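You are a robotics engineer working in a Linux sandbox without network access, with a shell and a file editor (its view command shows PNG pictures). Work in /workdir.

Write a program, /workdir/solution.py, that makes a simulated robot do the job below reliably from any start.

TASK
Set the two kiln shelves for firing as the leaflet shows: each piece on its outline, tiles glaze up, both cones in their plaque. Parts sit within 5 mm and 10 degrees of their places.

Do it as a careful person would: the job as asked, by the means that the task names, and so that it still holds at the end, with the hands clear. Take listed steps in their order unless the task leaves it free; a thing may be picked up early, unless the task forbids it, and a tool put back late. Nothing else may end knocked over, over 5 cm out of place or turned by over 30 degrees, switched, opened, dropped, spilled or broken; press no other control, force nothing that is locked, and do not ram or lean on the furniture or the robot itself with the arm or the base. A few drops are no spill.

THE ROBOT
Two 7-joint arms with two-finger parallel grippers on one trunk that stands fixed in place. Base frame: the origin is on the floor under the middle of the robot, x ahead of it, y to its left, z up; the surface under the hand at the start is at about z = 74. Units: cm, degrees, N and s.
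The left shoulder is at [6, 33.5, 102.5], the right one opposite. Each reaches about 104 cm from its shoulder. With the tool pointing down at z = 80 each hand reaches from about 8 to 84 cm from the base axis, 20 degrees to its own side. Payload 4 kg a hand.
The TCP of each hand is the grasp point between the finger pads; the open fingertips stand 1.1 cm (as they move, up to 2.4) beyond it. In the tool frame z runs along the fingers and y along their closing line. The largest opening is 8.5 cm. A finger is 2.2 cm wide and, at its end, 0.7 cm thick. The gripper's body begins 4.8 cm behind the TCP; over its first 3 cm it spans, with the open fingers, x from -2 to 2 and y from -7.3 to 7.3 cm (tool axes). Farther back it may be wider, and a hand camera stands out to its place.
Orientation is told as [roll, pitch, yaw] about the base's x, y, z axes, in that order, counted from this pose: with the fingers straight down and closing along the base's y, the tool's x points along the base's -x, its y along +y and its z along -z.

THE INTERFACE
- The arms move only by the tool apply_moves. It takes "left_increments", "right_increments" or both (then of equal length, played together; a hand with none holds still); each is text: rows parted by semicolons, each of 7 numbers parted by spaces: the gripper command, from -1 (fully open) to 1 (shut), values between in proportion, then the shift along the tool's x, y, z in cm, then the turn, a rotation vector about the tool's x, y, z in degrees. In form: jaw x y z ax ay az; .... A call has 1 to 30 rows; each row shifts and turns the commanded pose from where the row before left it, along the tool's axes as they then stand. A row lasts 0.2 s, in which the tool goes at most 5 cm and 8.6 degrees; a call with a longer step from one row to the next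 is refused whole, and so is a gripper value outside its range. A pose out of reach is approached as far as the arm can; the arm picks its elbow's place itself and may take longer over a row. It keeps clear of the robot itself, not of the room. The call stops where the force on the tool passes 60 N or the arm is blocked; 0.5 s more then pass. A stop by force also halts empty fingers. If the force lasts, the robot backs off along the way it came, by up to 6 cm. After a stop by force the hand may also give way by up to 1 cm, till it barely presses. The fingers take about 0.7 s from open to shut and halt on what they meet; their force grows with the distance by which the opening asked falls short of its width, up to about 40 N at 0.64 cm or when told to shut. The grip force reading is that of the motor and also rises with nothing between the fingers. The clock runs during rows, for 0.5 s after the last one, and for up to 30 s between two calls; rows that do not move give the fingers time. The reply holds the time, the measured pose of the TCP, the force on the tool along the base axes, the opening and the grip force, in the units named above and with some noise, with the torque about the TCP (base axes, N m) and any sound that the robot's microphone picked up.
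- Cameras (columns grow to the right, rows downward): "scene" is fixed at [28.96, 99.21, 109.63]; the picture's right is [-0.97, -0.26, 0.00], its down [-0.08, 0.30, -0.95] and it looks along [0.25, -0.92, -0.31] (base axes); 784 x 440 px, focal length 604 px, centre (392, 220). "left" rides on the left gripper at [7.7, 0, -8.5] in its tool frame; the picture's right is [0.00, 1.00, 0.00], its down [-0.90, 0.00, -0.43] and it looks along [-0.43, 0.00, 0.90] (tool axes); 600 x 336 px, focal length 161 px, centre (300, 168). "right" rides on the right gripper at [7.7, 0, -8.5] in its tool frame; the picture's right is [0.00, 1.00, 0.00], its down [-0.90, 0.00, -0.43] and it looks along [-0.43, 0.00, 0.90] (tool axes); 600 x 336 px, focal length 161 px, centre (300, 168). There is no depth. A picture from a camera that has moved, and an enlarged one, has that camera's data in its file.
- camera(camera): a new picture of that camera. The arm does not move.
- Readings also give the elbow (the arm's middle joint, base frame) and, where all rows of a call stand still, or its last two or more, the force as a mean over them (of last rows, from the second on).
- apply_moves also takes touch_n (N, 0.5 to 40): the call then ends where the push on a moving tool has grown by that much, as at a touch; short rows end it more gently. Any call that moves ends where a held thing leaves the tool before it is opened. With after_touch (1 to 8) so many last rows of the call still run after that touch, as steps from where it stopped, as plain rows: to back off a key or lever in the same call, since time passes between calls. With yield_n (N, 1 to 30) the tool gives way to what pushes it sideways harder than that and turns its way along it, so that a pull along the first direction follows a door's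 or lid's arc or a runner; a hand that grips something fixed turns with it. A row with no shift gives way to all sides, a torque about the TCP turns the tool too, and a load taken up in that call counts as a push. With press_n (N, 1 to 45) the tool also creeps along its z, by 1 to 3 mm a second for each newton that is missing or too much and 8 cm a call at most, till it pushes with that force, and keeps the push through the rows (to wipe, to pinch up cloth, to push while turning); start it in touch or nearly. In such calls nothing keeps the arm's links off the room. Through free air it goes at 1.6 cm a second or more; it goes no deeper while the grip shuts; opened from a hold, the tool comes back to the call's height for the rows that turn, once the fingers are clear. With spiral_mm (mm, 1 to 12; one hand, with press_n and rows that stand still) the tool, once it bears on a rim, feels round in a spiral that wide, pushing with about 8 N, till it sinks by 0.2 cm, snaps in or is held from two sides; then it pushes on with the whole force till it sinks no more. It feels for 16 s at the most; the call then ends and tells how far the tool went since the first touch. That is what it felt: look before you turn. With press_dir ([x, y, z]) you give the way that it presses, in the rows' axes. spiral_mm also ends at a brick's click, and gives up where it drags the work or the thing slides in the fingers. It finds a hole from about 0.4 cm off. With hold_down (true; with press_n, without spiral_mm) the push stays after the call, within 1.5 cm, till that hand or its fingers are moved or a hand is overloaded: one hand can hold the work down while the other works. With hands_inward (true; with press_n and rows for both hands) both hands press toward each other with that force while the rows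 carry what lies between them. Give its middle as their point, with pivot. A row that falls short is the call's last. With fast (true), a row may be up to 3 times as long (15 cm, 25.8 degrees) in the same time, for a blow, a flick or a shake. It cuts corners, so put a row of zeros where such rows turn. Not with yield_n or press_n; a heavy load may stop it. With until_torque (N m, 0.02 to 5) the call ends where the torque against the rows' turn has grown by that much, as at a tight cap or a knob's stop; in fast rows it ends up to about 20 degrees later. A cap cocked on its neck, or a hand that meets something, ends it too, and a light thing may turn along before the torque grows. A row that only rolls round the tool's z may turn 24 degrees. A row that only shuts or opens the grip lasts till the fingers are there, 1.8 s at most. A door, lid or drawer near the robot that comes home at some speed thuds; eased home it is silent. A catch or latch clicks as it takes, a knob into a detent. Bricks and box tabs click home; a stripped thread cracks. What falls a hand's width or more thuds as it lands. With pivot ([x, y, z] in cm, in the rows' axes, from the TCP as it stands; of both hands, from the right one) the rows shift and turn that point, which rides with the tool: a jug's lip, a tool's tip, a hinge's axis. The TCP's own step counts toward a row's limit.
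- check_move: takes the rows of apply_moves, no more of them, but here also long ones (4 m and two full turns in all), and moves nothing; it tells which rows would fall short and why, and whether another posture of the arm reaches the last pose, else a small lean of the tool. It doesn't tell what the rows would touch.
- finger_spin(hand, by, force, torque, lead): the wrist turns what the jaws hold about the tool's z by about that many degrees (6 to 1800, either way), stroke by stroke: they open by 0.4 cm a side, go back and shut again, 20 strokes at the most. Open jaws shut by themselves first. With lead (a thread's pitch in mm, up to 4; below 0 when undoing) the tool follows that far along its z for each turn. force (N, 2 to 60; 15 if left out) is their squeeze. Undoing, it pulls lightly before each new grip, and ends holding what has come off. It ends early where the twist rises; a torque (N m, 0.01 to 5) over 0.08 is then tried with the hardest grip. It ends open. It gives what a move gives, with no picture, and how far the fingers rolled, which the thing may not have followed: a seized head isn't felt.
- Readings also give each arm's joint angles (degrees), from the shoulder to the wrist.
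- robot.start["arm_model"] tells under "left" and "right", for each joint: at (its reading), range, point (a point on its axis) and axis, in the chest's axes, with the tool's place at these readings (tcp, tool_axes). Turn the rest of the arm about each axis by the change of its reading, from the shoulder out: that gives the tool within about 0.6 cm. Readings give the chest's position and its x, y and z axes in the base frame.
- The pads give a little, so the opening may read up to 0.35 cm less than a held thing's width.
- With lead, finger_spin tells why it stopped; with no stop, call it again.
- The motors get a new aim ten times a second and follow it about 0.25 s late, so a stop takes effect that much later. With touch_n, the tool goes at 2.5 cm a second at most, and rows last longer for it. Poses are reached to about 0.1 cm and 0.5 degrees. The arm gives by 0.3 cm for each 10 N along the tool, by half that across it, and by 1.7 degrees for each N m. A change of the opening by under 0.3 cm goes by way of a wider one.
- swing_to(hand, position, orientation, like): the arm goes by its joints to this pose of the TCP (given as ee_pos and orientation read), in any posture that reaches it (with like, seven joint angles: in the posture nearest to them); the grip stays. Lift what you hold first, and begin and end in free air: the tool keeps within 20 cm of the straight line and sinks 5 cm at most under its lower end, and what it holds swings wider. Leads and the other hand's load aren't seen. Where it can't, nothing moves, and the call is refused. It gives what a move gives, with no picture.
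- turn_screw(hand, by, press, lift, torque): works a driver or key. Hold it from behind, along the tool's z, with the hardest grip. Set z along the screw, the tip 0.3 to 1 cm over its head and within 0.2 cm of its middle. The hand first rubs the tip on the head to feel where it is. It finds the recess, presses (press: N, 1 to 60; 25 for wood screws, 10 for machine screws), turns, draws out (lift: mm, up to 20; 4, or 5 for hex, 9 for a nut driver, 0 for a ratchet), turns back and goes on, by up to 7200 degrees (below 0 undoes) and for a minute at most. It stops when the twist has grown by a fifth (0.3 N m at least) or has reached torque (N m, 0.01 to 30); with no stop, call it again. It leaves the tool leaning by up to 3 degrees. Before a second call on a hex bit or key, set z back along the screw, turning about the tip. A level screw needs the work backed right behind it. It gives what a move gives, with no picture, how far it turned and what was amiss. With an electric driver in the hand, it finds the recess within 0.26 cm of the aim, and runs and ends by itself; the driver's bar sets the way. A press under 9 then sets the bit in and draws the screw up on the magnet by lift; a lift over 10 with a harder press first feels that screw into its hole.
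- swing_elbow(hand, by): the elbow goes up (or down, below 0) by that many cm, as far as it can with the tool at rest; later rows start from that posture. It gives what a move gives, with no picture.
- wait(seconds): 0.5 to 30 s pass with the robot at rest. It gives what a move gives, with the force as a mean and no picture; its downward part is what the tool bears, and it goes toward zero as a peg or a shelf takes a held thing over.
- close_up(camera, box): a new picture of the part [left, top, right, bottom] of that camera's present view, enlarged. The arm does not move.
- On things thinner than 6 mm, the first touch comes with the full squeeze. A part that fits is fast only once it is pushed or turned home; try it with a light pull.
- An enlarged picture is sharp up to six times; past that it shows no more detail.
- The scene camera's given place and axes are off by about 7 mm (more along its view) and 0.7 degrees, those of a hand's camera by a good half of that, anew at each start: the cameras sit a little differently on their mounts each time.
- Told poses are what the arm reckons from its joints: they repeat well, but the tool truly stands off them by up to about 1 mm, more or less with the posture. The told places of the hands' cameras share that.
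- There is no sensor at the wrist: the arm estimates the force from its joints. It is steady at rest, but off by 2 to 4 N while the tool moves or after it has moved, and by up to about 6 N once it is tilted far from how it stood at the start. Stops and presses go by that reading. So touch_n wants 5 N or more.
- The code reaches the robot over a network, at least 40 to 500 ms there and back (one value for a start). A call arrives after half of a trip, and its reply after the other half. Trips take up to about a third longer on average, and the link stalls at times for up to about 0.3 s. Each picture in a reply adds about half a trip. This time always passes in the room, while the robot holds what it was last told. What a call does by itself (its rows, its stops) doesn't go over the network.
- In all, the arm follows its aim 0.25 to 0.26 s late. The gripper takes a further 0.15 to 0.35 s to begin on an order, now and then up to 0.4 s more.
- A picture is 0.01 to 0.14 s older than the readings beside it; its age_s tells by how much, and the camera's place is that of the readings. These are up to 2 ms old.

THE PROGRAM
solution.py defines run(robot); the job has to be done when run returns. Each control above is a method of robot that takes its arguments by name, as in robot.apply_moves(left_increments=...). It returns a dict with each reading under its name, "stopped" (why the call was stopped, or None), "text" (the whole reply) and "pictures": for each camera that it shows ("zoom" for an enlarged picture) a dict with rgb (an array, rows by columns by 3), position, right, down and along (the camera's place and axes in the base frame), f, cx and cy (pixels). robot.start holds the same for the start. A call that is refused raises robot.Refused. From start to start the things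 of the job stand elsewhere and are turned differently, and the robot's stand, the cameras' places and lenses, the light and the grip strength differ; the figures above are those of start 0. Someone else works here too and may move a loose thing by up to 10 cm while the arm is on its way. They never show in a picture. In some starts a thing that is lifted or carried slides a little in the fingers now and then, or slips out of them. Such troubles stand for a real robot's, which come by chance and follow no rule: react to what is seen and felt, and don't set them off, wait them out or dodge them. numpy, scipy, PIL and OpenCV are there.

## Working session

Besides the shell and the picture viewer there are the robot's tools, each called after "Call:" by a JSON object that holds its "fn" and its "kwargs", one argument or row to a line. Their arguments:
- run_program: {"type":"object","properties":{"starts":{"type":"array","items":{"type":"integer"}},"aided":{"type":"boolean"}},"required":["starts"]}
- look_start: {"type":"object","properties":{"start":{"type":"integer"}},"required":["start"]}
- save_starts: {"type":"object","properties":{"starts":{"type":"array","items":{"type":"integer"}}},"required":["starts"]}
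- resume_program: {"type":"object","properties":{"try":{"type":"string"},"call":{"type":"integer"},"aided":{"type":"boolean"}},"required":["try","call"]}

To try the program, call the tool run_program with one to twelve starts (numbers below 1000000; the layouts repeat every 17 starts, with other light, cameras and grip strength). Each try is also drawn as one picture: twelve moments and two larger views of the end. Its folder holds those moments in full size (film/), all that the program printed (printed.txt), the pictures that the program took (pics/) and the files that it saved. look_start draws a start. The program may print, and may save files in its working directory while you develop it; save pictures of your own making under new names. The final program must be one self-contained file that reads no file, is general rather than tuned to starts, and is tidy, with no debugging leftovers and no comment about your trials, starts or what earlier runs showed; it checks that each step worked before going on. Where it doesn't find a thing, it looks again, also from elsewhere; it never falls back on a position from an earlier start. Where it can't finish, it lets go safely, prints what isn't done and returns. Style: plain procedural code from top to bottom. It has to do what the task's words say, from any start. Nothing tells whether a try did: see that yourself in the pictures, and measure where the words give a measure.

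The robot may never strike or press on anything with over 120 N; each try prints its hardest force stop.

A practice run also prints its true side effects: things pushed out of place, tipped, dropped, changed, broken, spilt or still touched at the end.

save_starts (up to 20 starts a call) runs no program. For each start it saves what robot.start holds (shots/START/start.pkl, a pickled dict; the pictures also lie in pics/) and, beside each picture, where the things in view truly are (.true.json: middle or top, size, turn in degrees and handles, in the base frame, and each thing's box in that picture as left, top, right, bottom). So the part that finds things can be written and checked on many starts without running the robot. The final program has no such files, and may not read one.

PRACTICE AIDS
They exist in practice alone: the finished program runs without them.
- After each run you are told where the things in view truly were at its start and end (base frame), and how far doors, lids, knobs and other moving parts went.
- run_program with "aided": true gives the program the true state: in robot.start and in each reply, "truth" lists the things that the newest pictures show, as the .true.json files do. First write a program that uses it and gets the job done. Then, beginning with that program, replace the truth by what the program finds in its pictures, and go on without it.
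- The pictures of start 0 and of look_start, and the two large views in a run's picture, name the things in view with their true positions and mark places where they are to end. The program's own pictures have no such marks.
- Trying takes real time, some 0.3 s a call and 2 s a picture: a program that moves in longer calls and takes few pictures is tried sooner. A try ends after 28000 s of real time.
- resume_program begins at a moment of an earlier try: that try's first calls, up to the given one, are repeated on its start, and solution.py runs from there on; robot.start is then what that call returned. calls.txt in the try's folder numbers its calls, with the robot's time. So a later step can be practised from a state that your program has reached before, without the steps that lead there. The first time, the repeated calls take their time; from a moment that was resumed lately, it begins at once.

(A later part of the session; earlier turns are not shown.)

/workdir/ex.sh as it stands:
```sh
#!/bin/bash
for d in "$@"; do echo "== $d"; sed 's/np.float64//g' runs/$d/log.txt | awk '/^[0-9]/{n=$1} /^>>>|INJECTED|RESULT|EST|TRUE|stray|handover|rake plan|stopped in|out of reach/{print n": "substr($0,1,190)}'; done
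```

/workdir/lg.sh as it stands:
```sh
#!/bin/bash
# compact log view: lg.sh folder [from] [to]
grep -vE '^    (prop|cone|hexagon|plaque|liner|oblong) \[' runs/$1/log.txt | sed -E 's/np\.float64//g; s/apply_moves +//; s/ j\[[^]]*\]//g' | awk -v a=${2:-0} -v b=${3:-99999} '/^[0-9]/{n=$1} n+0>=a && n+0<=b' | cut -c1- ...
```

```bash
cd /workdir; cat src/p8_shelf.py src/p9_run.py dev.py x3.py; cat offl.py
```

```text
# ---------------------------------------------------------------- the upper shelf, pressed between both hands

STANDOFF = 0.7
SQUEEZE = 1.3
SHELF_LIFT = 3.2


def shelf_holds():
    """The ways to set parted fingers against a side of the shelf. Leaning, they reach a little under it."""
    length, width, _ = FORMS["upper shelf"]["size"]
    fingers = [(5, 0, 1.9), (5, 0, 1.2), (2.5, 0, 1.9), (2.5, 0, 1.2), *product([4], (9, -9), [1.7]), *product([2.5], (19, -19), [1.6])]
    for side, lean, camera, (gap, roll, depth) in product((0, 90, 180, 270), (12, 7, 2), (1, -1), fingers):
        edge = heading(side) * (width if side % 180 else length) / 2
        G = tool_pose(*edge, side + 90 + 90 * camera, camera * lean) @ pose(roll=roll)
        cost = (12 - lean) / 2 + (camera < 0) + 4 * (1.9 - depth) + (5 - gap) + abs(roll) / 8 + 2 * bool(side % 180)
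        yield {"side": side, "camera": camera, "gap": gap, "cost": cost,
               "G": G @ pose(-1.1 * camera, 0, depth - fingertip(gap))}


def held_at(S, hold, inward=0.0):
    return S @ moved(hold["G"], -inward * heading(hold["side"]))


def glide(A, B, rows):
    step = untwist(inv(A) @ B)
    return [A @ twist(step * s * s * (3 - 2 * s)) for s in np.arange(1, rows + 1) / rows]


def shelf_stops(start, goal):
    high = goal[2, 3] + SHELF_LIFT
    return [start, moved(start, (high - start[2, 3]) * UP), moved(goal, SHELF_LIFT * UP), goal]


def arm_line(hand, T):
    wrist, elbow = raised_elbow(hand, T)
    joints = [shoulder(hand), elbow, wrist, T[:3, 3] - 12 * T[:3, 2]]
    return np.vstack([np.linspace(a, b, 10) for a, b in zip(joints, joints[1:])])


def hand_options(hand, route, things):
    """The holds with which this hand can follow the shelf along the route."""
    for hold in shelf_holds():
        poses = [held_at(S, hold) for S in route]
        cost = hold["cost"] + max(strain(hand, T) for T in poses)
        if cost < np.inf:
            spots = [*poses[::3], poses[-1], *(held_at(S, hold, -STANDOFF) for S in (route[0], route[-1]))]
            near, blockers = crowding(gaps_to([s for T in spots for s in hand_at(T, hold["gap"])], things), things)
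            if near < np.inf:
                yield {**hold, "cost": cost + near, "blockers": blockers, "arm": np.array([arm_line(hand, T) for T in poses])}


def plan_shelf(shelf, refused):
    """The cheapest goal and pair of holds by which both hands can carry the shelf onto the props, or None."""
    plans = []
    for g, goal in enumerate(seat_poses("upper shelf", 0)):
        stops = shelf_stops(shelf["T"], goal)
        route = [*stops[:2], *glide(*stops[1:3], 8), goal]
        plans += [{"goal": goal, "left": a, "right": b, "cost": a["cost"] + b["cost"],
                   "blockers": a["blockers"] + b["blockers"],
                   "name": (g, a["side"], a["camera"], b["camera"])}
                  for a, b in product(*(hand_options(hand, route, others(shelf)) for hand in SIDE))
                  if abs(a["side"] - b["side"]) == 180]
    best, least = None, np.inf
    for plan in sorted(plans, key=lambda p: p["cost"]):
        if plan["cost"] >= least:
            break
        between = norm(plan["left"]["arm"][:, :, None] - plan["right"]["arm"][:, None], axis=3).min()
        cost = plan["cost"] + 2 * max(0, 18 - between) + 10 * refused.count(plan["name"])
        if between > 11 and cost < least and distances(*(hand_at(plan[h]["G"], plan[h]["gap"]) for h in SIDE)).min() > 2:
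            sites = [held_at(S, plan[hand])[:3, 3] for S in (shelf["T"], plan["goal"]) for hand in SIDE]
            best, least = {**plan, "sites": sites, "between": between}, cost
    return best


def go_both(robot, goals, rows=5):
    return play(robot, {hand: glide(ARMS[hand]["aim"], T, rows) + [T] for hand, T in goals.items()})


def shelf_paths(stops):
    """Both hands' rows for taking what is between them through these poses."""
    path = [S for A, B in zip(stops, stops[1:]) for S in glide(A, B, int(np.clip(apart(A, B) @ [0.7, 0.2], 8, 45)))]
    return {hand: [S @ inv(stops[0]) @ arm["aim"] for S in path] for hand, arm in ARMS.items()}


def see_shelf(robot, shelf):
    """Look at the shelf with both hands. Tells whether it is about where it was thought to be."""
    views = [look(robot, hand) for hand in SIDE]
    T, share = refine_widely(views, "upper shelf", shelf["T"], (1, 1, 0.5, 2, 2, 3))
    LOG.append(("see shelf", untwist(inv(shelf["T"]) @ T).round(2), round(share, 2)))
    if share > 0.5:
        set_pose(shelf, T)
    return share > 0.5


def move_shelf(robot, shelf, aim):
    """Take the held shelf to that pose. Tells whether the arms got there."""
    held = inv(ARMS["left"]["aim"]) @ shelf["T"]
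    arrived = play(robot, shelf_paths([shelf["T"], aim]))
    set_pose(shelf, ARMS["left"]["aim"] @ held)
    return arrived


def open_hands(robot, plan, shelf):
    """Ease the pressure on both sides alike, so that the shelf stays put, then step away and up."""
    go_both(robot, {hand: arm["at"] for hand, arm in ARMS.items()})
    go_both(robot, {hand: moved(arm["aim"], STANDOFF * shelf["T"][:3, :3] @ heading(plan[hand]["side"]))
                    for hand, arm in ARMS.items()})
    go_both(robot, {hand: moved(arm["aim"], HOVER * UP) for hand, arm in ARMS.items()})


def reach_shelf(robot, shelf, plan):
    """Bring both hands over their holds. Tells whether the shelf and the room round it are still as planned."""
    before = shelf["T"]
    for hand in SIDE:
        park(robot, hand)
    for hand in sorted(SIDE, key=lambda h: -held_at(before, plan[h])[0, 3]):
        lift_elbow(robot, hand)
        if not travel(robot, hand, moved(held_at(before, plan[hand], -STANDOFF), (HOVER + 1) * UP), plan[hand]["gap"]):
            return False
    for hand in SIDE:
        study(look(robot, hand))
    shelf["lost"] = not see_shelf(robot, shelf)
    beside = [s for hand in SIDE for s in hand_at(held_at(shelf["T"], plan[hand], -STANDOFF), plan[hand]["gap"])]
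    return not any(s["lost"] for s in shelves()) and gaps_to(beside, others(shelf)).min() > 0.15


def press_shelf(robot, shelf, plan):
    """Lower both hands beside the shelf and press on it. Tells whether it is held and the arms can carry it."""
    for hand in SIDE:
        beside = held_at(shelf["T"], plan[hand], -STANDOFF)
        over = moved(beside, HOVER * UP)
        if not go(robot, hand, over, over, beside, beside, touch_n=10):
            return False
    go_both(robot, {hand: held_at(shelf["T"], plan[hand], SQUEEZE) for hand in SIDE}, 8)
    pressure = np.mean([ARMS[hand]["force"] @ shelf["T"][:3, :3] @ heading(plan[hand]["side"]) for hand in SIDE])
    paths = shelf_paths(shelf_stops(shelf["T"], plan["goal"]))
    report = robot.check_move(**increments({hand: path[::-3][::-1] for hand, path in paths.items()}))
    LOG.append(("pressure", pressure, report["text"]))
    return pressure > 10 and "every row is in reach" in report["text"]


def carry_shelf(robot, shelf, plan):
    """Carry the held shelf onto the props, looking at it on the way. If it does not follow, take it back."""
    stops = shelf_stops(shelf["T"], plan["goal"])
    for k, aim in enumerate([stops[1], stops[2], moved(stops[3], UP)]):
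        if not (move_shelf(robot, shelf, aim) and see_shelf(robot, shelf) and np.all(apart(shelf["T"], aim) < (1.5, 8))):
            for back in stops[k::-1]:
                move_shelf(robot, shelf, back)
            return
    move_shelf(robot, shelf, moved(stops[3], -0.3 * UP))
    set_pose(shelf, stops[3])


def set_upper_shelf(robot):
    """Get the upper shelf onto the props. Tells whether it sits right."""
    shelf, refused = the("upper shelf"), []
    for _ in range(10):
        plan = shelves_in_place(robot) and plan_shelf(shelf, refused)
        if not plan:
            return False
        if plan["blockers"]:
            refused += [] if clear_way(robot, plan) else [plan["name"]]
            continue
        if reach_shelf(robot, shelf, plan):
            if press_shelf(robot, shelf, plan):
                carry_shelf(robot, shelf, plan)
            open_hands(robot, plan, shelf)
            shelf["lost"] = not see_shelf(robot, shelf)
            if not shelf["lost"] and sits(shelf, 0, 0.3, 2):
                set_pose(shelf, pose(*shelf["T"][:2, 3], plan["goal"][2, 3], bearing(shelf["T"][:, 0])))
                shelf["seat"] = 0
                return True
        refused.append(plan["name"])
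    return False


# ---------------------------------------------------------------- the job

def load_shelf(robot, name, steps):
    """Seat the kinds of pieces step by step, until a last look finds them all in place."""
    kinds, shifts = [kind for step in steps for kind in step], [8, -8, 0, 8]
    for _ in range(4 * len(seats_of(kinds)) + 20):
        if not shelves_in_place(robot):
            break
        step = next((step for step in steps if empty_seats(step)), None)
        doubted = [piece for kind in kinds for piece in all_of(kind) if piece["lost"] and piece["seat"] is not None]
        if doubted:
            review(robot, doubted[0], doubted[0]["seat"])
        elif any(piece["astray"] and set_right(robot, piece) for piece in list(THINGS)):
            continue
        elif not step:
            if all("inspected" in piece for kind in kinds for piece in all_of(kind) if piece["seat"] is not None):
                return True
            inspect(robot, the(name), kinds)
        elif not fill_next(robot, step):
            if not shifts:
                break
            search(robot, step, shifts.pop(0))
    return False


def run(robot):
    take_readings(robot.start)
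    for hand, arm in ARMS.items():
        arm["aim"] = arm["at"]
        arm["first view"] = make_view(hand, robot.start["pictures"][hand])
    done = (survey(robot) and load_shelf(robot, "bottom shelf", [["hexagon"], ["prop"]]) and set_upper_shelf(robot)
            and load_shelf(robot, "upper shelf", [["plaque"], ["liner", "oblong"], ["cone"]]))
    for hand in SIDE:
        park(robot, hand)
    missing = ", ".join(kind for kind, _ in empty_seats(SEATS))
    print("Both shelves are set." if done else f"Not done. Not in place: {missing}.")


# ================= development wrapper
import pickle, time, traceback, copy
_out = open('log.txt', 'w')
def _p(*a):
    print(*a, file=_out); _out.flush()
class _Log:
    def append(self, x): _p('   ', *x)
LOG = _Log()
_N = [0]
_CAP = 900
_INJECT = 0
import os
_RNG = np.random.default_rng(int(os.getcwd().split('start')[-1]) if 'start' in os.getcwd() else 0)
def _inject(kw):
    for h in SIDE:
        rows = kw.get(h + '_increments', '').split(';')
        if ARMS[h]['load'] and len(rows) > 9 and 'touch_n' not in kw and ARMS[h]['aim'][2, 3] < 82 and _RNG.random() < _INJECT:
            k = _RNG.integers(2, min(10, len(rows) - 6)); jaw = max(-1, 1 - 2 * (ARMS[h]['gap'] + 1.0) / FULL_GAP)
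            for i in range(k, k + 4): rows[i] = ' '.join(['%.3f' % jaw] + rows[i].split()[1:])
            kw[h + '_increments'] = ';'.join(rows); _p('INJECTED DROP at row', k, 'of', len(rows))
class _Robot:
    def __init__(s, r): s.r = r; s.start = r.start; s.Refused = r.Refused
    def __getattr__(s, k):
        def f(**kw):
            _N[0] += 1
            if _N[0] > _CAP: raise SystemExit('call cap')
            if k in ('camera', 'close_up'):
                pickle.dump(dict(ARMS={h: {q: v for q, v in a.items() if q != 'first view'} for h, a in ARMS.items()}, TABLE=TABLE, hand=kw['camera'],
                                 THINGS=[{q: v for q, v in t.items() if q not in ('solids', 'bulk')} for t in THINGS]), open('st%03d.pkl' % _N[0], 'wb'))
            if k == 'apply_moves': _inject(kw)
            r = getattr(s.r, k)(**kw)
            extra = [l for l in r['text'].split('\n') if not l.startswith(('left_', 'right_', 'chest', 'clock')) and 'allow' not in l] if k not in ('camera', 'close_up') else ''
            hs = [h for h in SIDE if h + '_increments' in kw and k == 'apply_moves']
            _p(_N[0], k, kw.get('camera', ''), r.get('clock', ''), *['%s n%d %s %s gap %.2f F%s j%s' % (h, kw[h + '_increments'].count(';') + 1, r[h + '_ee_pos'], r[h + '_orientation'], r[h + '_finger_gap'], r[h + '_contact_force'], [round(q) for q in r[h + '_joint angles']]) for h in hs], r['stopped'] or '', extra or '')
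            if r.get('truth'): pickle.dump(r['truth'], open('tr%03d.pkl' % _N[0], 'wb'))
            return r
        return f
_print = print
def print(*a, **k):
    _print(*a, **k)
    if 'file' not in k: _print('>>>', *a, file=_out)
def _show():
    _p('THINGS', '; '.join('%s %s %d%s%s' % (t['kind'], t['T'][:3, 3].round(1), bearing(t['T'][:, 0]), ' LOST' * bool(t['lost']) + (' ASTRAY %d' % tilt_of(t['T'])) * bool(t['astray']), '' if t['seat'] is None else ' s%d' % t['seat']) for t in THINGS))
def _trace(name, after=None):
    g = globals()[name]
    def f(*a, **k):
        t = time.process_time(); r = g(*a, **k)
        if after: after(r, a, time.process_time() - t)
        return r
    globals()[name] = f
_trace('best_plan', lambda r, a, t: _p('  plan %.2fs' % t, a[0][0]['kind'], len(a[0]), r and (r['hand'], r['piece']['T'][:3, 3].round(1).tolist(), tool_numbers(r['grip']['G']).round(1).tolist(), r['opening'], r['goal'][:3, 3].round(1).tolist(), round(r['cost'], 1), [b['kind'] for b in r['blockers']])))
_trace('survey', lambda r, a, t: (_show(), _p('mounts', [untwist(m['mount']).round(2) for m in ARMS.values()], TABLE)))
_trace('plan_shelf', lambda r, a, t: _p('  shelf plan %.2fs' % t, r and (r['name'], round(r['cost'], 1), round(r['between'], 1), [(r[h]['side'], r[h]['gap'], tool_numbers(r[h]['G']).round(1).tolist(), [b['kind'] for b in r[h]['blockers']]) for h in SIDE])))
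_trace('plan_tow', lambda r, a, t: _p('  rake plan %.2fs' % t, r and (r['hand'], tool_numbers(r['start']).round(1).tolist(), r['pull'].round(1).tolist(), round(r['gap'], 1), r['shut'], round(r['cost'], 1), [b['kind'] for b in r['blockers']])))
_trace('plan_handover', lambda r, a, t: r and _p('  handover plan %.2fs' % t, r['hand'], tool_numbers(r['grip']['G']).round(1).tolist(), tool_numbers(r['taken']['G']).round(1).tolist(), round(r['cost'], 1), [b['kind'] for b in r['blockers']]))
_trace('load_shelf', lambda r, a, t: _show())
_run = run
def run(robot):
    t = time.time()
    try: _run(_Robot(robot))
    finally:
        _show(); _p('real', time.time() - t, 'cpu', time.process_time())
def _resume(robot, folder, n):
    s = pickle.load(open(f'/workdir/runs/{folder}/st{n:03d}.pkl', 'rb')); TABLE.update(s['TABLE'])
    for h in SIDE:
        ARMS[h].update(s['ARMS'][h]); ARMS[h]['first view'] = {'hand': h, 'f': s.get('f', {}).get(h, 161), 'centre': np.array([299.5, 167.5]), 'image': np.zeros((336, 600, 3))}
    for t in s['THINGS']: remember(t.pop('kind'), t.pop('T'), **t)

_INJECT = 0.25
_CAP = 900
import re,glob,json,pickle,sys,time
exec(''.join(open(f).read() for f in sorted(glob.glob('/workdir/src/p*.py'))))
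from off import load
from PIL import Image
np.set_printoptions(suppress=True,linewidth=200)
def fview(f,hand=None,gap=8.5,pic=None):
    p=pic or load(f);hand=hand or ('left' if 'left' in f else 'right')
    T=np.eye(4);T[:3]=np.c_[Rotation.from_matrix(np.c_[p['right'],p['down'],p['along']]).as_matrix(),p['position']]
    for h,a in ARMS.items(): a['at']=T@inv(CAMERA) if h==hand else pose(0,SIDE[h]*200,200);a['gap']=gap
    v=make_view(hand,p);v['rgb']=p['rgb'];return v
COL={'hexagon':(255,120,200),'prop':(255,255,0),'cone':(255,128,0),'plaque':(160,40,20),'liner':(140,60,255),'oblong':(0,220,0)}
def draw(v,things=None,scale=1.5,masks=False):
    im=(v['rgb'] if 'rgb' in v else v['image'].astype(np.uint8)).copy()
    if masks:
        im//=3
        im[v['colours']['table']]=(40,40,90);im[v['colours']['pale']]=(200,200,200)
        for k,c in COL.items(): im[v['colours'][k]]=c
    im=cv2.resize(im,None,fx=scale,fy=scale,interpolation=cv2.INTER_NEAREST if masks else cv2.INTER_CUBIC)
    for t in (THINGS if things is None else things):
        f=FORMS[t['kind']];T=t['T']
        P=carry(T,f['points']) if len(f['points']) else carry(T,dots(ring(f['solids'][0]['corners'][:4]),0.5)[0])
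        if len(f['points']): P=P[~hidden(eye(v)[:3,3],P,placed(T,f['solids']),-0.02)]
        P=P[in_sight(v,P)]
        for p in project(v,P): cv2.circle(im,tuple((((p+.5)*scale-.5)*16).astype(int)),10,(0,255,255) if t.get('lost') else (255,0,0),-1,cv2.LINE_AA,4)
    return im
def sheet(ims,cols=2,out='my/m.png'):
    ims=list(ims)+[np.zeros_like(ims[0])]*(-len(ims)%cols)
    Image.fromarray(np.vstack([np.hstack(ims[i:i+cols]) for i in range(0,len(ims),cols)])).save(out)
def show():
    for t in THINGS: print(t['kind'],t['T'][:3,3].round(1),round(bearing(t['T'][:,0])),'LOST' if t.get('lost') else '',end='; ')
    print()
def state(d,n):
    s=pickle.load(open(f'{d}/st{n:03d}.pkl','rb'));THINGS.clear();TABLE.update(s['TABLE'])
    for h in SIDE: ARMS[h].update(s['ARMS'][h])
    for t in s['THINGS']: remember(t.pop('kind'),t.pop('T'),**t)
    num=lambda q:int(re.findall(r'\d+',q.split('/')[-1])[0]);sts=sorted(map(num,glob.glob(f'{d}/st*.pkl')))
    f=sorted([q for q in glob.glob(f'{d}/pics/*.png') if '/000_' not in q],key=num)[sts.index(n)-len(sts)];p=load(f);v=make_view(s['hand'],p);v['rgb']=p['rgb'];return v
def crop(v,things,P,w=150,size=600,masks=False):
    k=size/w;im=draw(v,things,k,masks);u,r=(project(v,np.array(P))*k).astype(int)
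    im=np.pad(im,((size,size),(size,size),(0,0)));h=size//2
    return im[r+size-h:r+size+h,u+size-h:u+size+h]
def load_pose(arm,kind):
    c=arm['load'][0]['corners'];f=FORMS[kind]['solids'][0]['corners'];k=min(len(c),len(f));c=c[:k];f=f[:k]
    R=Rotation.align_vectors(c-c.mean(0),f-f.mean(0))[0].as_matrix();Gi=np.eye(4);Gi[:3,:3]=R;Gi[:3,3]=c.mean(0)-R@f.mean(0)
    return arm['at']@Gi
def dots8(segments,spacing):
    P=[a+(b-a)*(k+1)/9 for a,b in segments for k in range(8)];W=[(b-a)/norm(b-a) for a,b in segments for k in range(8)]
    return np.array(P).reshape(-1,3),np.array(W).reshape(-1,3)
def pfit(items,fn,p0,sp,reaches=(.25,.2,.12,.1,.08),ps=(.2,.2,.03,3)):
    """items: (view,T,screens); every view gets its own small offset"""
    global dots
    old=dots;dots=dots8
    p0=np.array(p0,float);n=len(p0);x=np.zeros(n+4*len(items))
    P=lambda y,i:items[i][1]@pose(*y[n+4*i:n+4*i+4])
    for reach in reaches:
        f=fn(*(p0+x[:n]));found=[find_edges(it[0],f,P(x,i),reach,it[2]) for i,it in enumerate(items)]
        w=np.concatenate([e['weight'] for e in found if e])
        def res(y):
            f=fn(*(p0+y[:n]));return np.concatenate([misses([{**e,'points':f['points'][e['seen']]}],P(y,i)) for i,e in enumerate(found) if e])
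        x=solve(res,w,x,list(sp)+list(ps)*len(items),reach/2)
    r=res(x);print(fn.__name__,(p0+x[:n]).round(3),'med',np.median(abs(r[w>.5])).round(3),'\n',x[n:].reshape(-1,4).round(2).tolist())
    dots=old
def topview(extra=(),title='',k=4):
    im=np.full((100*k,130*k,3),255,np.uint8);px=lambda c:np.int32(np.c_[(65-c[:,1])*k,(100-c[:,0])*k])
    for t in THINGS:
        for s in t['solids']: cv2.polylines(im,[cv2.convexHull(px(s['corners']))],True,{**COL,'prop':(160,160,0)}.get(t['kind'],(0,0,0)),1,cv2.LINE_AA)
    for s in extra: cv2.polylines(im,[cv2.convexHull(px(s['corners']))],True,(0,0,255),1,cv2.LINE_AA)
    for h in SIDE: cv2.circle(im,tuple(px(shoulder(h)[None])[0]),5,(0,0,0))
    cv2.putText(im,title,(10,25),0,.8,(0,0,0));im[-1]=0;im[:,-1]=0;return im
```

```bash
cd /workdir; ./ex.sh 033_start25 | cut -c1-200; ./ex.sh 033_start28 | cut -c1-200
```

```text
== 033_start25
57: INJECTED DROP at row 5 of 12
58: >>> The hexagon slipped out of the fingers; looking for it.
71:     stray hexagon [ 58.13 -31.41  75.86] upright 37 False 0.98 0.68
76: INJECTED DROP at row 2 of 30
77: >>> The hexagon slipped out of the fingers; looking for it.
90:     stray hexagon [ 57.08 -32.32  75.68] upright 26 False 0.9 0.78
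108: INJECTED DROP at row 4 of 12
109: >>> The hexagon slipped out of the fingers; looking for it.
122:     stray hexagon [ 44.16 -11.03  74.46] upright 0 True 0.94 0.96
155: INJECTED DROP at row 3 of 23
156: >>> The hexagon slipped out of the fingers; looking for it.
169:     stray hexagon [ 56.44 -49.35  74.46] upright 0 True 0.9 0.95
174: INJECTED DROP at row 2 of 21
175: >>> The hexagon slipped out of the fingers; looking for it.
188:     stray hexagon [ 56.74 -47.43  74.46] upright 0 True 0.88 0.94
235: INJECTED DROP at row 3 of 10
236: >>> The hexagon slipped out of the fingers; looking for it.
249:     stray hexagon [ 41.   -33.11  74.46] upright 0 True 0.91 0.91
409: INJECTED DROP at row 4 of 20
410: >>> The oblong slipped out of the fingers; looking for it.
425:     stray oblong [42.65 13.59 74.58] upright 1 False 0.86 0.96
455:   rake plan 0.36s ('left', [89.4, 30.0, 78.0, 0.0, 30.0, 0.0], [-16.0, 0.0, 0.0], 0.3, None, (13.6), [])
458:   rake plan 0.36s ('left', [89.3, 29.9, 78.0, 0.0, 30.0, 0.0], [-16.0, 0.0, 0.0], 0.3, None, (13.5), [])
461: 461 apply_moves  758.4 left n3 [89.37, 29.89, 77.69] [0.0, 30.5, -179.8] gap 0.24 F[0.1, 1.0, -0.8] j[11, 70, 25, 47, -33, 38, 13] stopped in row 3 (left hand): the force on the tool changed
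474:     stray liner [86.06 29.98 74.46] upright 0 True 0.81 0.8
474:   rake plan 0.37s ('left', [85.8, 30.1, 78.0, -30.0, 30.0, 0.0], [-11.0, 0.0, 0.0], 0.3, None, (10.4), [])
477:   rake plan 0.42s ('left', [85.7, 30.0, 78.0, -30.0, 30.0, 0.0], [-11.0, 0.0, 0.0], 0.3, None, (10.2), [])
480: 480 apply_moves  786.9 left n3 [85.69, 30.01, 77.68] [0.2, 30.0, 149.9] gap 0.00 F[-0.1, 0.4, 0.8] j[-3, 67, 3, 51, -30, 41, 53] stopped in row 3 (left hand): the force on the tool changed b
493:     stray liner [80.4  29.74 74.46] upright 0 True 0.86 0.8
493:   rake plan 0.50s ('left', [80.8, 29.7, 78.0, 0.0, 15.0, 0.0], [-7.0, 0.0, 0.0], 0.3, None, (5.8), [])
496:   rake plan 0.53s ('left', [80.8, 29.7, 78.0, 0.0, 15.0, 0.0], [-7.0, 0.0, 0.0], 0.3, None, (5.8), [])
499: 499 apply_moves  816.1 left n3 [80.91, 29.75, 77.66] [-0.2, 15.0, -180.0] gap 0.20 F[-1.1, 0.8, -0.4] j[10, 66, 21, 49, -23, 53, 8] stopped in row 3 (left hand): the force on the tool change
512:     stray liner [73.8  29.57 74.61] upright 3 False 0.76 0.79
548: INJECTED DROP at row 7 of 19
549: >>> The cone slipped out of the fingers; looking for it.
562:     stray cone [68.75 24.24 74.9 ] upright 0 True 0.89 0.61
604: >>> The plaque was not where the fingers closed; looking again.
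622:     stray plaque [ 59.92 -15.63  83.39] upright 1 False 0.91 0.09
648:     stray plaque [ 59.94 -15.63  83.3 ] upright 17 False 0.67 0.07
678: 678 apply_moves  1134.8 right n6 [60.0, -15.11, 86.27] [0.4, 0.2, -179.2] gap 4.00 F[1.5, -0.6, 0.0] j[8, 46, -20, 74, 17, 62, -30] stopped in row 6 (right hand): the force on the tool chang
678: >>> The plaque was not where the fingers closed; looking again.
695:     stray plaque [ 59.95 -15.59  83.74] upright 30 False 0.7 0.09
721:     stray plaque [ 59.94 -15.61  83.66] upright 30 False 0.75 0.08
731: >>> The plaque was not where the fingers closed; looking again.
749:     stray plaque [ 60.   -15.62  83.55] upright 4 False 0.64 0.07
775:     stray plaque [ 59.89 -15.23  82.76] upright 11 False 0.62 0.07
788:     stray plaque [ 59.99 -15.61  83.22] upright 4 False 0.62 0.09
814:     stray plaque [ 59.96 -15.42  83.57] upright 24 False 0.64 0.07
841: >>> The plaque was not where the fingers closed; looking again.
859:     stray plaque [ 60.   -15.69  83.45] upright 1 False 0.93 0.08
885:     stray plaque [ 60.22 -15.65  83.55] upright 7 False 0.66 0.08
886: >>> Not done. Not in place: hexagon, plaque.
== 033_start28
45: 45 apply_moves  95.1 right n11 [54.37, -25.78, 80.05] [0.1, 0.0, -173.6] gap 3.92 F[-0.6, -1.4, -0.9] j[12, 41, 5, 96, -5, 43, 2] stopped in row 7 (right hand): the held thing left the tool;
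45: >>> The hexagon slipped out of the fingers; looking for it.
58:     stray hexagon [ 53.77 -36.39  74.4 ] upright 0 True 0.96 0.96
82: 82 apply_moves  146.4 right n5 [61.64, -14.89, 78.65] [0.1, -0.1, -150.1] gap 5.08 F[-0.7, -0.9, 0.9] j[17, 52, -1, 74, 1, 54, 11] stopped in row 5 (right hand): the force on the tool change
91: INJECTED DROP at row 3 of 17
92: >>> The hexagon slipped out of the fingers; looking for it.
105:     stray hexagon [ 42.38 -33.98  74.4 ] upright 0 True 0.97 0.91
145: 145 apply_moves  244.1 right n2 [51.84, -9.16, 80.81] [0.0, -1.0, 149.9] gap 3.92 F[-0.9, -0.2, -0.8] j[32, 43, 9, 90, -9, 48, -49] stopped in row 2 (right hand): the held thing left the too
145: >>> The hexagon slipped out of the fingers; looking for it.
158:     stray hexagon [51.34 -9.64 76.6 ] upright 0 True 0.91 0.92
248: INJECTED DROP at row 2 of 10
249: >>> The prop slipped out of the fingers; looking for it.
262:     stray prop [ 75.55 -21.11  76.41] upside down 180 True 0.94 0.42
299: INJECTED DROP at row 6 of 13
300: >>> The prop slipped out of the fingers; looking for it.
313:     stray prop [ 49.94 -18.18  77.43] left up 90 True 0.28 0.41
323:     stray prop [55.48 -3.11 75.23] left up 90 True 0.15 0.29
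332:     stray prop [ 62.06 -15.03  76.9 ] left up 122 False 0.32 0.01
384: INJECTED DROP at row 6 of 19
385: >>> The plaque slipped out of the fingers; looking for it.
398:     stray plaque [61.67 20.23 75.42] upright 13 False 0.9 0.72
398:   rake plan 0.89s ('left', [63.4, 15.7, 79.6, 0.0, -0.0, 0.0], [5.5, 9.5, 0.0], 0.3, None, (45.9), ['oblong'])
403: INJECTED DROP at row 5 of 13
404: >>> The oblong slipped out of the fingers; looking for it.
417:     stray oblong [53.2  10.98 74.54] upright 0 False 0.87 0.95
417:   rake plan 0.58s ('left', [63.4, 15.7, 79.6, 0.0, -0.0, 0.0], [3.5, 6.1, 0.0], 0.3, None, (14.5), [])
431:     stray plaque [55.92 23.34 76.41] upright 0 False 0.5 0.57
440:     stray plaque [55.9  23.35 76.44] upright 0 False 0.52 0.45
452:     stray plaque [55.92 23.39 76.42] upright 0 False 0.5 0.57
465:     stray plaque [55.9  23.36 76.42] upright 0 False 0.49 0.56
474:     stray plaque [55.9  23.38 76.41] upside down 180 False 0.94 0.39
474:   rake plan 0.04s None
493:   rake plan 0.04s None
511:   rake plan 0.05s None
531:   rake plan 0.04s None
532: >>> Not done. Not in place: plaque, liner, liner, oblong, oblong, cone, cone.
```

```bash
cd /workdir; ./lg.sh 033_start25 540 612 190; echo; ./lg.sh 033_start25 884 900 1500
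```

```text
540 close_up right   
    measure liner [ 64.12 -23.11  82.72] [0.12 0.04 0.98]
    measure upper shelf [ 59.83 -15.18  81.22] [0.15 0.09 0.94]
    seat liner 1 [0.26 0.02]
  plan 0.03s cone 2 ('left', [71.7, 44.8, 73.9], [-0.7, 0.0, 3.5, 0.0, 22.0, 0.0], 1.4, [62.7, -15.1, 83.2], (11.2), [])
  plan 0.02s cone 2 ('left', [71.7, 44.8, 73.9], [-0.7, 0.0, 3.5, 0.0, 22.0, 0.0], 1.4, [62.7, -15.1, 83.2], (11.2), [])
541 swing_elbow  882.7  
542 886.9 right n18 [44.98, -62.04, 97.94] [-0.2, -0.1, 179.9] gap 2.48 F[1.2, -1.6, -3.5]  
543 swing_elbow  888.4  
544 891.8 left n12 [70.91, 44.85, 83.91] [-0.1, 21.8, -176.5] gap 3.60 F[-0.2, 1.9, 0.0]  
545 camera left   
    measure cone [71.65 44.67 73.94] [0.12 1.4  0.81]
546 close_up left   
    cone turns [(0.99), (0.45), (0.74), (0.4)]
    measure cone [71.65 44.66 73.94] [0.   0.04 0.99]
  plan 0.01s cone 1 ('left', [71.7, 44.7, 73.9], [-0.7, 0.0, 3.5, 0.0, 22.0, 0.0], 1.4, [62.7, -15.1, 83.2], (7.8), [])
547 896.2 left n6 [70.87, 44.67, 77.4] [0.0, 22.1, -179.1] gap 3.60 F[-0.5, -1.0, -1.0]  
548 897.8 left n3 [70.87, 44.66, 77.4] [0.0, 22.1, -179.1] gap 2.20 F[-0.5, 0.2, -0.2]  
INJECTED DROP at row 7 of 19
549 902.3 left n19 [62.09, -15.22, 88.63] [0.1, 22.1, -178.7] gap 1.00 F[-1.4, 0.5, -0.8]  ['heard: thud']
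>>> The cone slipped out of the fingers; looking for it.
550 904.1 left n3 [62.12, -15.18, 88.61] [0.1, 22.1, -178.7] gap 2.80 F[-2.2, 2.1, -1.0]  
551 905.4 left n3 [62.06, -15.11, 95.04] [0.1, 22.0, -178.6] gap 2.80 F[-0.1, 0.2, -2.5]  
552 908.8 left n11 [62.36, 16.12, 91.66] [0.1, 12.0, 163.0] gap 8.52 F[-2.5, -0.6, 0.1]  
553 camera left   
554 911.5 left n9 [65.16, 33.58, 86.23] [0.0, 12.0, 179.9] gap 8.52 F[-1.0, 2.0, 0.3]  
555 camera left   
556 close_up left   
557 913.9 left n7 [55.03, 26.52, 86.24] [0.2, 12.2, 172.2] gap 8.52 F[-0.1, 0.3, -1.4]  
558 camera left   
559 close_up left   
560 916.3 left n7 [62.89, 17.02, 86.2] [0.0, 12.0, 163.8] gap 8.52 F[-0.2, 1.2, -0.2]  
561 camera left   
562 close_up left   
    stray cone [68.75 24.24 74.9 ] upright 0 True 0.89 0.61
  plan 0.02s cone 2 ('left', [68.7, 24.2, 73.9], [-0.7, 0.0, 3.5, 0.0, 22.0, 0.0], 1.4, [62.7, -15.1, 83.2], (10.3), [])
  plan 0.02s cone 2 ('left', [68.7, 24.2, 73.9], [-0.7, 0.0, 3.5, 0.0, 22.0, 0.0], 1.4, [62.7, -15.1, 83.2], (10.3), [])
563 926.3 left n6 [68.06, 24.34, 84.0] [0.0, 21.9, 174.1] gap 3.60 F[-0.3, 0.9, -2.5]  
564 camera left   
565 close_up left   
    cone turns [(1.0), (0.33), (0.75), (0.37)]
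    measure cone [68.71 24.17 73.94] [0.   0.01 1.  ]
  plan 0.01s cone 1 ('left', [68.7, 24.2, 73.9], [-0.7, 0.0, 3.5, 0.0, 22.0, 0.0], 1.4, [62.7, -15.1, 83.2], (7.2), [])
566 930.7 left n6 [67.99, 24.29, 77.41] [0.0, 21.9, 175.1] gap 3.60 F[0.2, 0.2, -0.2]  
567 932.3 left n3 [67.99, 24.28, 77.43] [0.0, 21.9, 175.1] gap 2.20 F[0.4, 0.8, 0.8]  
568 936.0 left n15 [62.0, -15.21, 88.55] [0.0, 22.3, -178.7] gap 2.20 F[0.2, 1.2, -1.5]  
569 close_up left   
    in hand cone [ 0.07 -0.06  0.   -0.04  0.07 -0.05] 0.91 1.71
    measure plaque [ 59.97 -15.33  82.72] [0.16 0.08 0.96]
570 937.2 left n2 [62.03, -15.32, 87.95] [-0.1, 21.8, -178.7] gap 2.20 F[-1.9, 1.7, -0.5]  
571 938.8 left n5 [61.99, -15.43, 86.76] [-0.1, 22.0, -179.1] gap 2.20 F[-2.4, -0.9, -0.9]  
    lowered to [-0.03 -0.08  0.03]
572 940.6 left n3 [62.0, -15.38, 86.71] [-0.1, 22.0, -179.1] gap 2.80 F[-0.3, 0.0, -2.0]  
573 941.8 left n3 [61.98, -15.41, 93.2] [0.0, 22.0, -179.0] gap 2.80 F[-1.2, 0.9, -1.9]  
574 camera left   
    measure cone [ 62.74 -15.24  83.24] [0.05 2.05 0.64]
575 close_up left   
    cone turns [(0.65), (0.44), (0.58), (0.39)]
    measure cone [ 62.73 -15.71  83.24] [0.49 0.48 1.  ]
    measure plaque [ 59.93 -15.8   82.72] [0.46 0.16 0.63]
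    seat cone 0 [0.04 0.02]
  plan 0.02s cone 1 ('left', [41.5, 43.6, 73.9], [-0.0, 0.7, 3.5, 90.0, -22.0, 0.0], 1.4, [57.1, -15.8, 83.2], (15.8), [])
  plan 0.01s cone 1 ('left', [41.5, 43.6, 73.9], [-0.0, 0.7, 3.5, 90.0, -22.0, 0.0], 1.4, [57.1, -15.8, 83.2], (15.8), [])
576 947.4 left n18 [42.26, 43.29, 83.89] [-0.1, -22.0, 153.3] gap 4.20 F[-0.3, 0.6, 0.7]  
577 camera left   
    measure cone [41.59 43.67 73.94] [0.13 1.14 0.9 ]
578 close_up left   
    cone turns [(1.0), (0.36), (0.58), (0.27)]
    measure cone [41.56 43.7  73.94] [0.   0.01 1.  ]
  plan 0.01s cone 1 ('left', [41.6, 43.7, 73.9], [-0.0, 0.7, 3.5, 90.0, -22.0, 0.0], 1.4, [57.1, -15.8, 83.2], (11.6), [])
579 951.8 left n6 [42.23, 43.37, 77.39] [-0.1, -22.0, 153.3] gap 4.20 F[-3.3, 2.8, 1.3]  
580 953.4 left n3 [42.24, 43.37, 77.41] [-0.1, -22.0, 153.3] gap 2.80 F[-2.6, 1.9, 1.1]  
581 958.7 left n22 [57.17, -15.17, 88.56] [0.2, -21.9, -89.0] gap 2.80 F[-1.2, -1.2, -1.4]  
582 close_up left   
    gain 0.06
    in hand cone [-0.19 -0.04 -0.    0.05  0.04 -0.29] 0.92 1.67
    measure plaque [ 59.98 -15.85  82.72] [0.08 0.07 0.79]
583 960.9 left n2 [57.28, -15.02, 87.89] [0.2, -21.9, -89.5] gap 2.80 F[0.5, -1.0, -1.4]  
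584 962.5 left n5 [57.15, -15.03, 86.71] [0.2, -22.4, -89.5] gap 2.80 F[-1.0, -0.2, 1.1]  
    lowered to [-0.06  0.02  0.07]
585 964.8 left n3 [57.13, -15.07, 86.65] [0.2, -22.4, -89.5] gap 3.40 F[-0.1, 0.5, 0.7]  
586 966.0 left n3 [57.16, -15.01, 93.2] [0.3, -22.4, -89.5] gap 3.40 F[1.5, -0.2, -2.1]  
587 camera left   
    measure cone [ 57.23 -15.88  83.24] [0.05 0.85 0.86]
588 close_up left   
    cone turns [(0.94), (0.33), (0.5), (0.27)]
    measure cone [ 57.23 -15.91  83.24] [0.   0.03 0.94]
    measure plaque [ 59.97 -15.83  82.72] [0.02 0.16 0.84]
    seat cone 1 [0.07 0.79]
589 swing_elbow  968.3  
590 973.2 left n21 [44.74, 61.94, 97.92] [0.2, 0.0, -179.8] gap 3.40 F[-1.0, 1.1, -0.5]  
591 976.8 right n15 [55.49, -12.97, 99.84] [0.0, 11.9, 153.6] gap 8.52 F[1.2, -1.7, -1.3]  
592 camera right   
593 close_up right   
594 981.3 right n17 [57.69, -19.57, 99.86] [0.1, 12.0, -116.0] gap 8.52 F[1.4, -0.1, 0.7]  
595 camera right   
596 close_up right   
    inspect plaque 0 0.83 False [0.54 0.4 ]
    inspect liner 0 0.88 False [0.07 0.21]
    inspect liner 1 0.67 False [0.15 1.09]
    inspect oblong 0 0.92 False [0.18 0.17]
    inspect oblong 1 0.92 False [0.18 0.08]
    inspect cone 0 0.95 False [0.08 0.7 ]
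    inspect cone 1 0.93 False [0.06 0.24]
  plan 0.07s plaque 1 ('left', [59.9, -15.6, 82.7], [1.1, 0.0, 2.7, 0.0, 32.0, 0.0], 1.4, [59.9, -15.1, 82.7], (20.3), [])
  plan 0.07s plaque 1 ('left', [59.9, -15.6, 82.7], [1.1, 0.0, 2.7, 0.0, 32.0, 0.0], 1.4, [59.9, -15.1, 82.7], (20.3), [])
597 985.8 right n11 [55.22, -17.14, 94.36] [-0.2, 11.9, -161.6] gap 8.52 F[0.6, -0.2, -1.9]  
598 camera right   
599 close_up right   
    measure plaque [ 59.92 -15.63  82.72] [0.03 0.   1.  ]
    measure upper shelf [ 59.85 -15.12  81.22] [0.03 0.08 0.85]
    seat plaque 0 [0.52 0.48]
  plan 0.08s plaque 1 ('left', [59.9, -15.6, 82.7], [1.1, 0.0, 2.7, 0.0, 32.0, 0.0], 1.4, [59.9, -15.1, 82.7], (20.2), [])
  plan 0.08s plaque 1 ('left', [59.9, -15.6, 82.7], [1.1, 0.0, 2.7, 0.0, 32.0, 0.0], 1.4, [59.9, -15.1, 82.7], (20.2), [])
600 990.0 right n14 [44.96, -62.05, 97.94] [-0.1, 0.1, -179.8] gap 8.52 F[2.9, -0.8, 0.1]  
601 995.4 left n21 [60.96, -15.68, 91.76] [-0.2, 32.1, -179.1] gap 4.80 F[-0.9, 2.6, -0.6]  
602 camera left   
603 close_up left   
    measure plaque [ 59.98 -15.84  82.72] [0.21 0.02 0.94]
  plan 0.07s plaque 1 ('left', [60.0, -15.8, 82.7], [1.1, 0.0, 2.7, 0.0, 32.0, 0.0], 1.4, [59.9, -15.1, 82.7], (16.0), [])
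604 999.8 left n6 [61.09, -15.89, 85.84] [0.4, 31.7, -179.0] gap 4.80 F[-0.9, 1.5, 5.6]  
>>> The plaque was not where the fingers closed; looking again.
605 1001.4 left n3 [61.09, -15.89, 85.83] [0.1, 31.7, -179.2] gap 4.00 F[-1.1, 0.8, 5.1]  
606 1002.6 left n3 [61.09, -15.85, 91.82] [-0.1, 31.7, -179.3] gap 4.00 F[-1.7, -0.3, -1.6]  
607 1007.7 left n22 [44.9, 61.97, 97.7] [-0.1, 0.0, 179.8] gap 4.00 F[-1.0, 0.9, 0.5]  
608 1011.1 right n14 [55.5, -17.24, 100.36] [0.3, 11.8, -162.0] gap 8.52 F[2.5, -1.0, 0.6]  
609 camera right   
610 1015.0 right n14 [45.02, -62.07, 97.84] [-0.1, -0.2, -180.0] gap 8.52 F[0.8, -1.1, -0.6]  
611 1019.4 left n15 [43.96, 13.03, 97.78] [0.1, 5.1, -179.7] gap 8.48 F[-1.1, 0.6, 0.0]  
612 camera left   

884 camera right   
885 close_up right   
    stray plaque [ 60.22 -15.65  83.55] upright 7 False 0.66 0.08
THINGS bottom shelf [ 59.9 -15.2  73.9] 90; leaflet [80.   0.1 74. ] 0; upper shelf [ 59.9 -15.1  81.2] 91 s0; wall [80.   0.1 74. ] 0; stand [56.6 17.1 74. ] 83; hexagon [ 56.6 -15.1  76.1] 31 s0; hexagon [ 63.2 -15.1  76.1] -29 s1; hexagon [59.8 -9.3 76.1] 90 s2; hexagon [ 60.  -20.9  76.1] 30 s3; hexagon [53.1 -9.4 76.1] -30 s4; hexagon [66.6 -9.2 76.1] 31 LOST s5; hexagon [ 53.1 -21.   76.1] -90 s6; hexagon [ 66.5 -20.8  76.1] -29 s7; prop [54.2 -3.4 76.1] 1 s0; prop [65.4 -3.4 76.1] 1 s1; prop [ 54.4 -27.   76.1] -89 s2; prop [ 65.8 -26.9  76.1] -179 s3; liner [55.4 -7.  82.7] 91 s0; oblong [63.3 -6.6 82.7] 91 s0; oblong [ 56.5 -23.6  82.7] 91 s1; liner [ 64.3 -23.2  82.7] -89 s1; cone [ 62.8 -15.7  83.2] 1 s0; cone [ 57.2 -15.9  83.2] 1 s1
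886 1494.9 right n13 [44.91, -61.98, 97.83] [-0.3, 0.0, 180.0] gap 8.52 F[2.1, -1.8, -0.6]  
>>> Not done. Not in place: hexagon, plaque.
THINGS bottom shelf [ 59.9 -15.2  73.9] 90; leaflet [80.   0.1 74. ] 0; upper shelf [ 59.9 -15.1  81.2] 91 s0; wall [80.   0.1 74. ] 0; stand [56.6 17.1 74. ] 83; hexagon [ 56.6 -15.1  76.1] 31 s0; hexagon [ 63.2 -15.1  76.1] -29 s1; hexagon [59.8 -9.3 76.1] 90 s2; hexagon [ 60.  -20.9  76.1] 30 s3; hexagon [53.1 -9.4 76.1] -30 s4; hexagon [66.6 -9.2 76.1] 31 LOST s5; hexagon [ 53.1 -21.   76.1] -90 s6; hexagon [ 66.5 -20.8  76.1] -29 s7; prop [54.2 -3.4 76.1] 1 s0; prop [65.4 -3.4 76.1] 1 s1; prop [ 54.4 -27.   76.1] -89 s2; prop [ 65.8 -26.9  76.1] -179 s3; liner [55.4 -7.  82.7] 91 s0; oblong [63.3 -6.6 82.7] 91 s0; oblong [ 56.5 -23.6  82.7] 91 s1; liner [ 64.3 -23.2  82.7] -89 s1; cone [ 62.8 -15.7  83.2] 1 s0; cone [ 57.2 -15.9  83.2] 1 s1
real 1590.7775390148163 cpu 138.911789179
```

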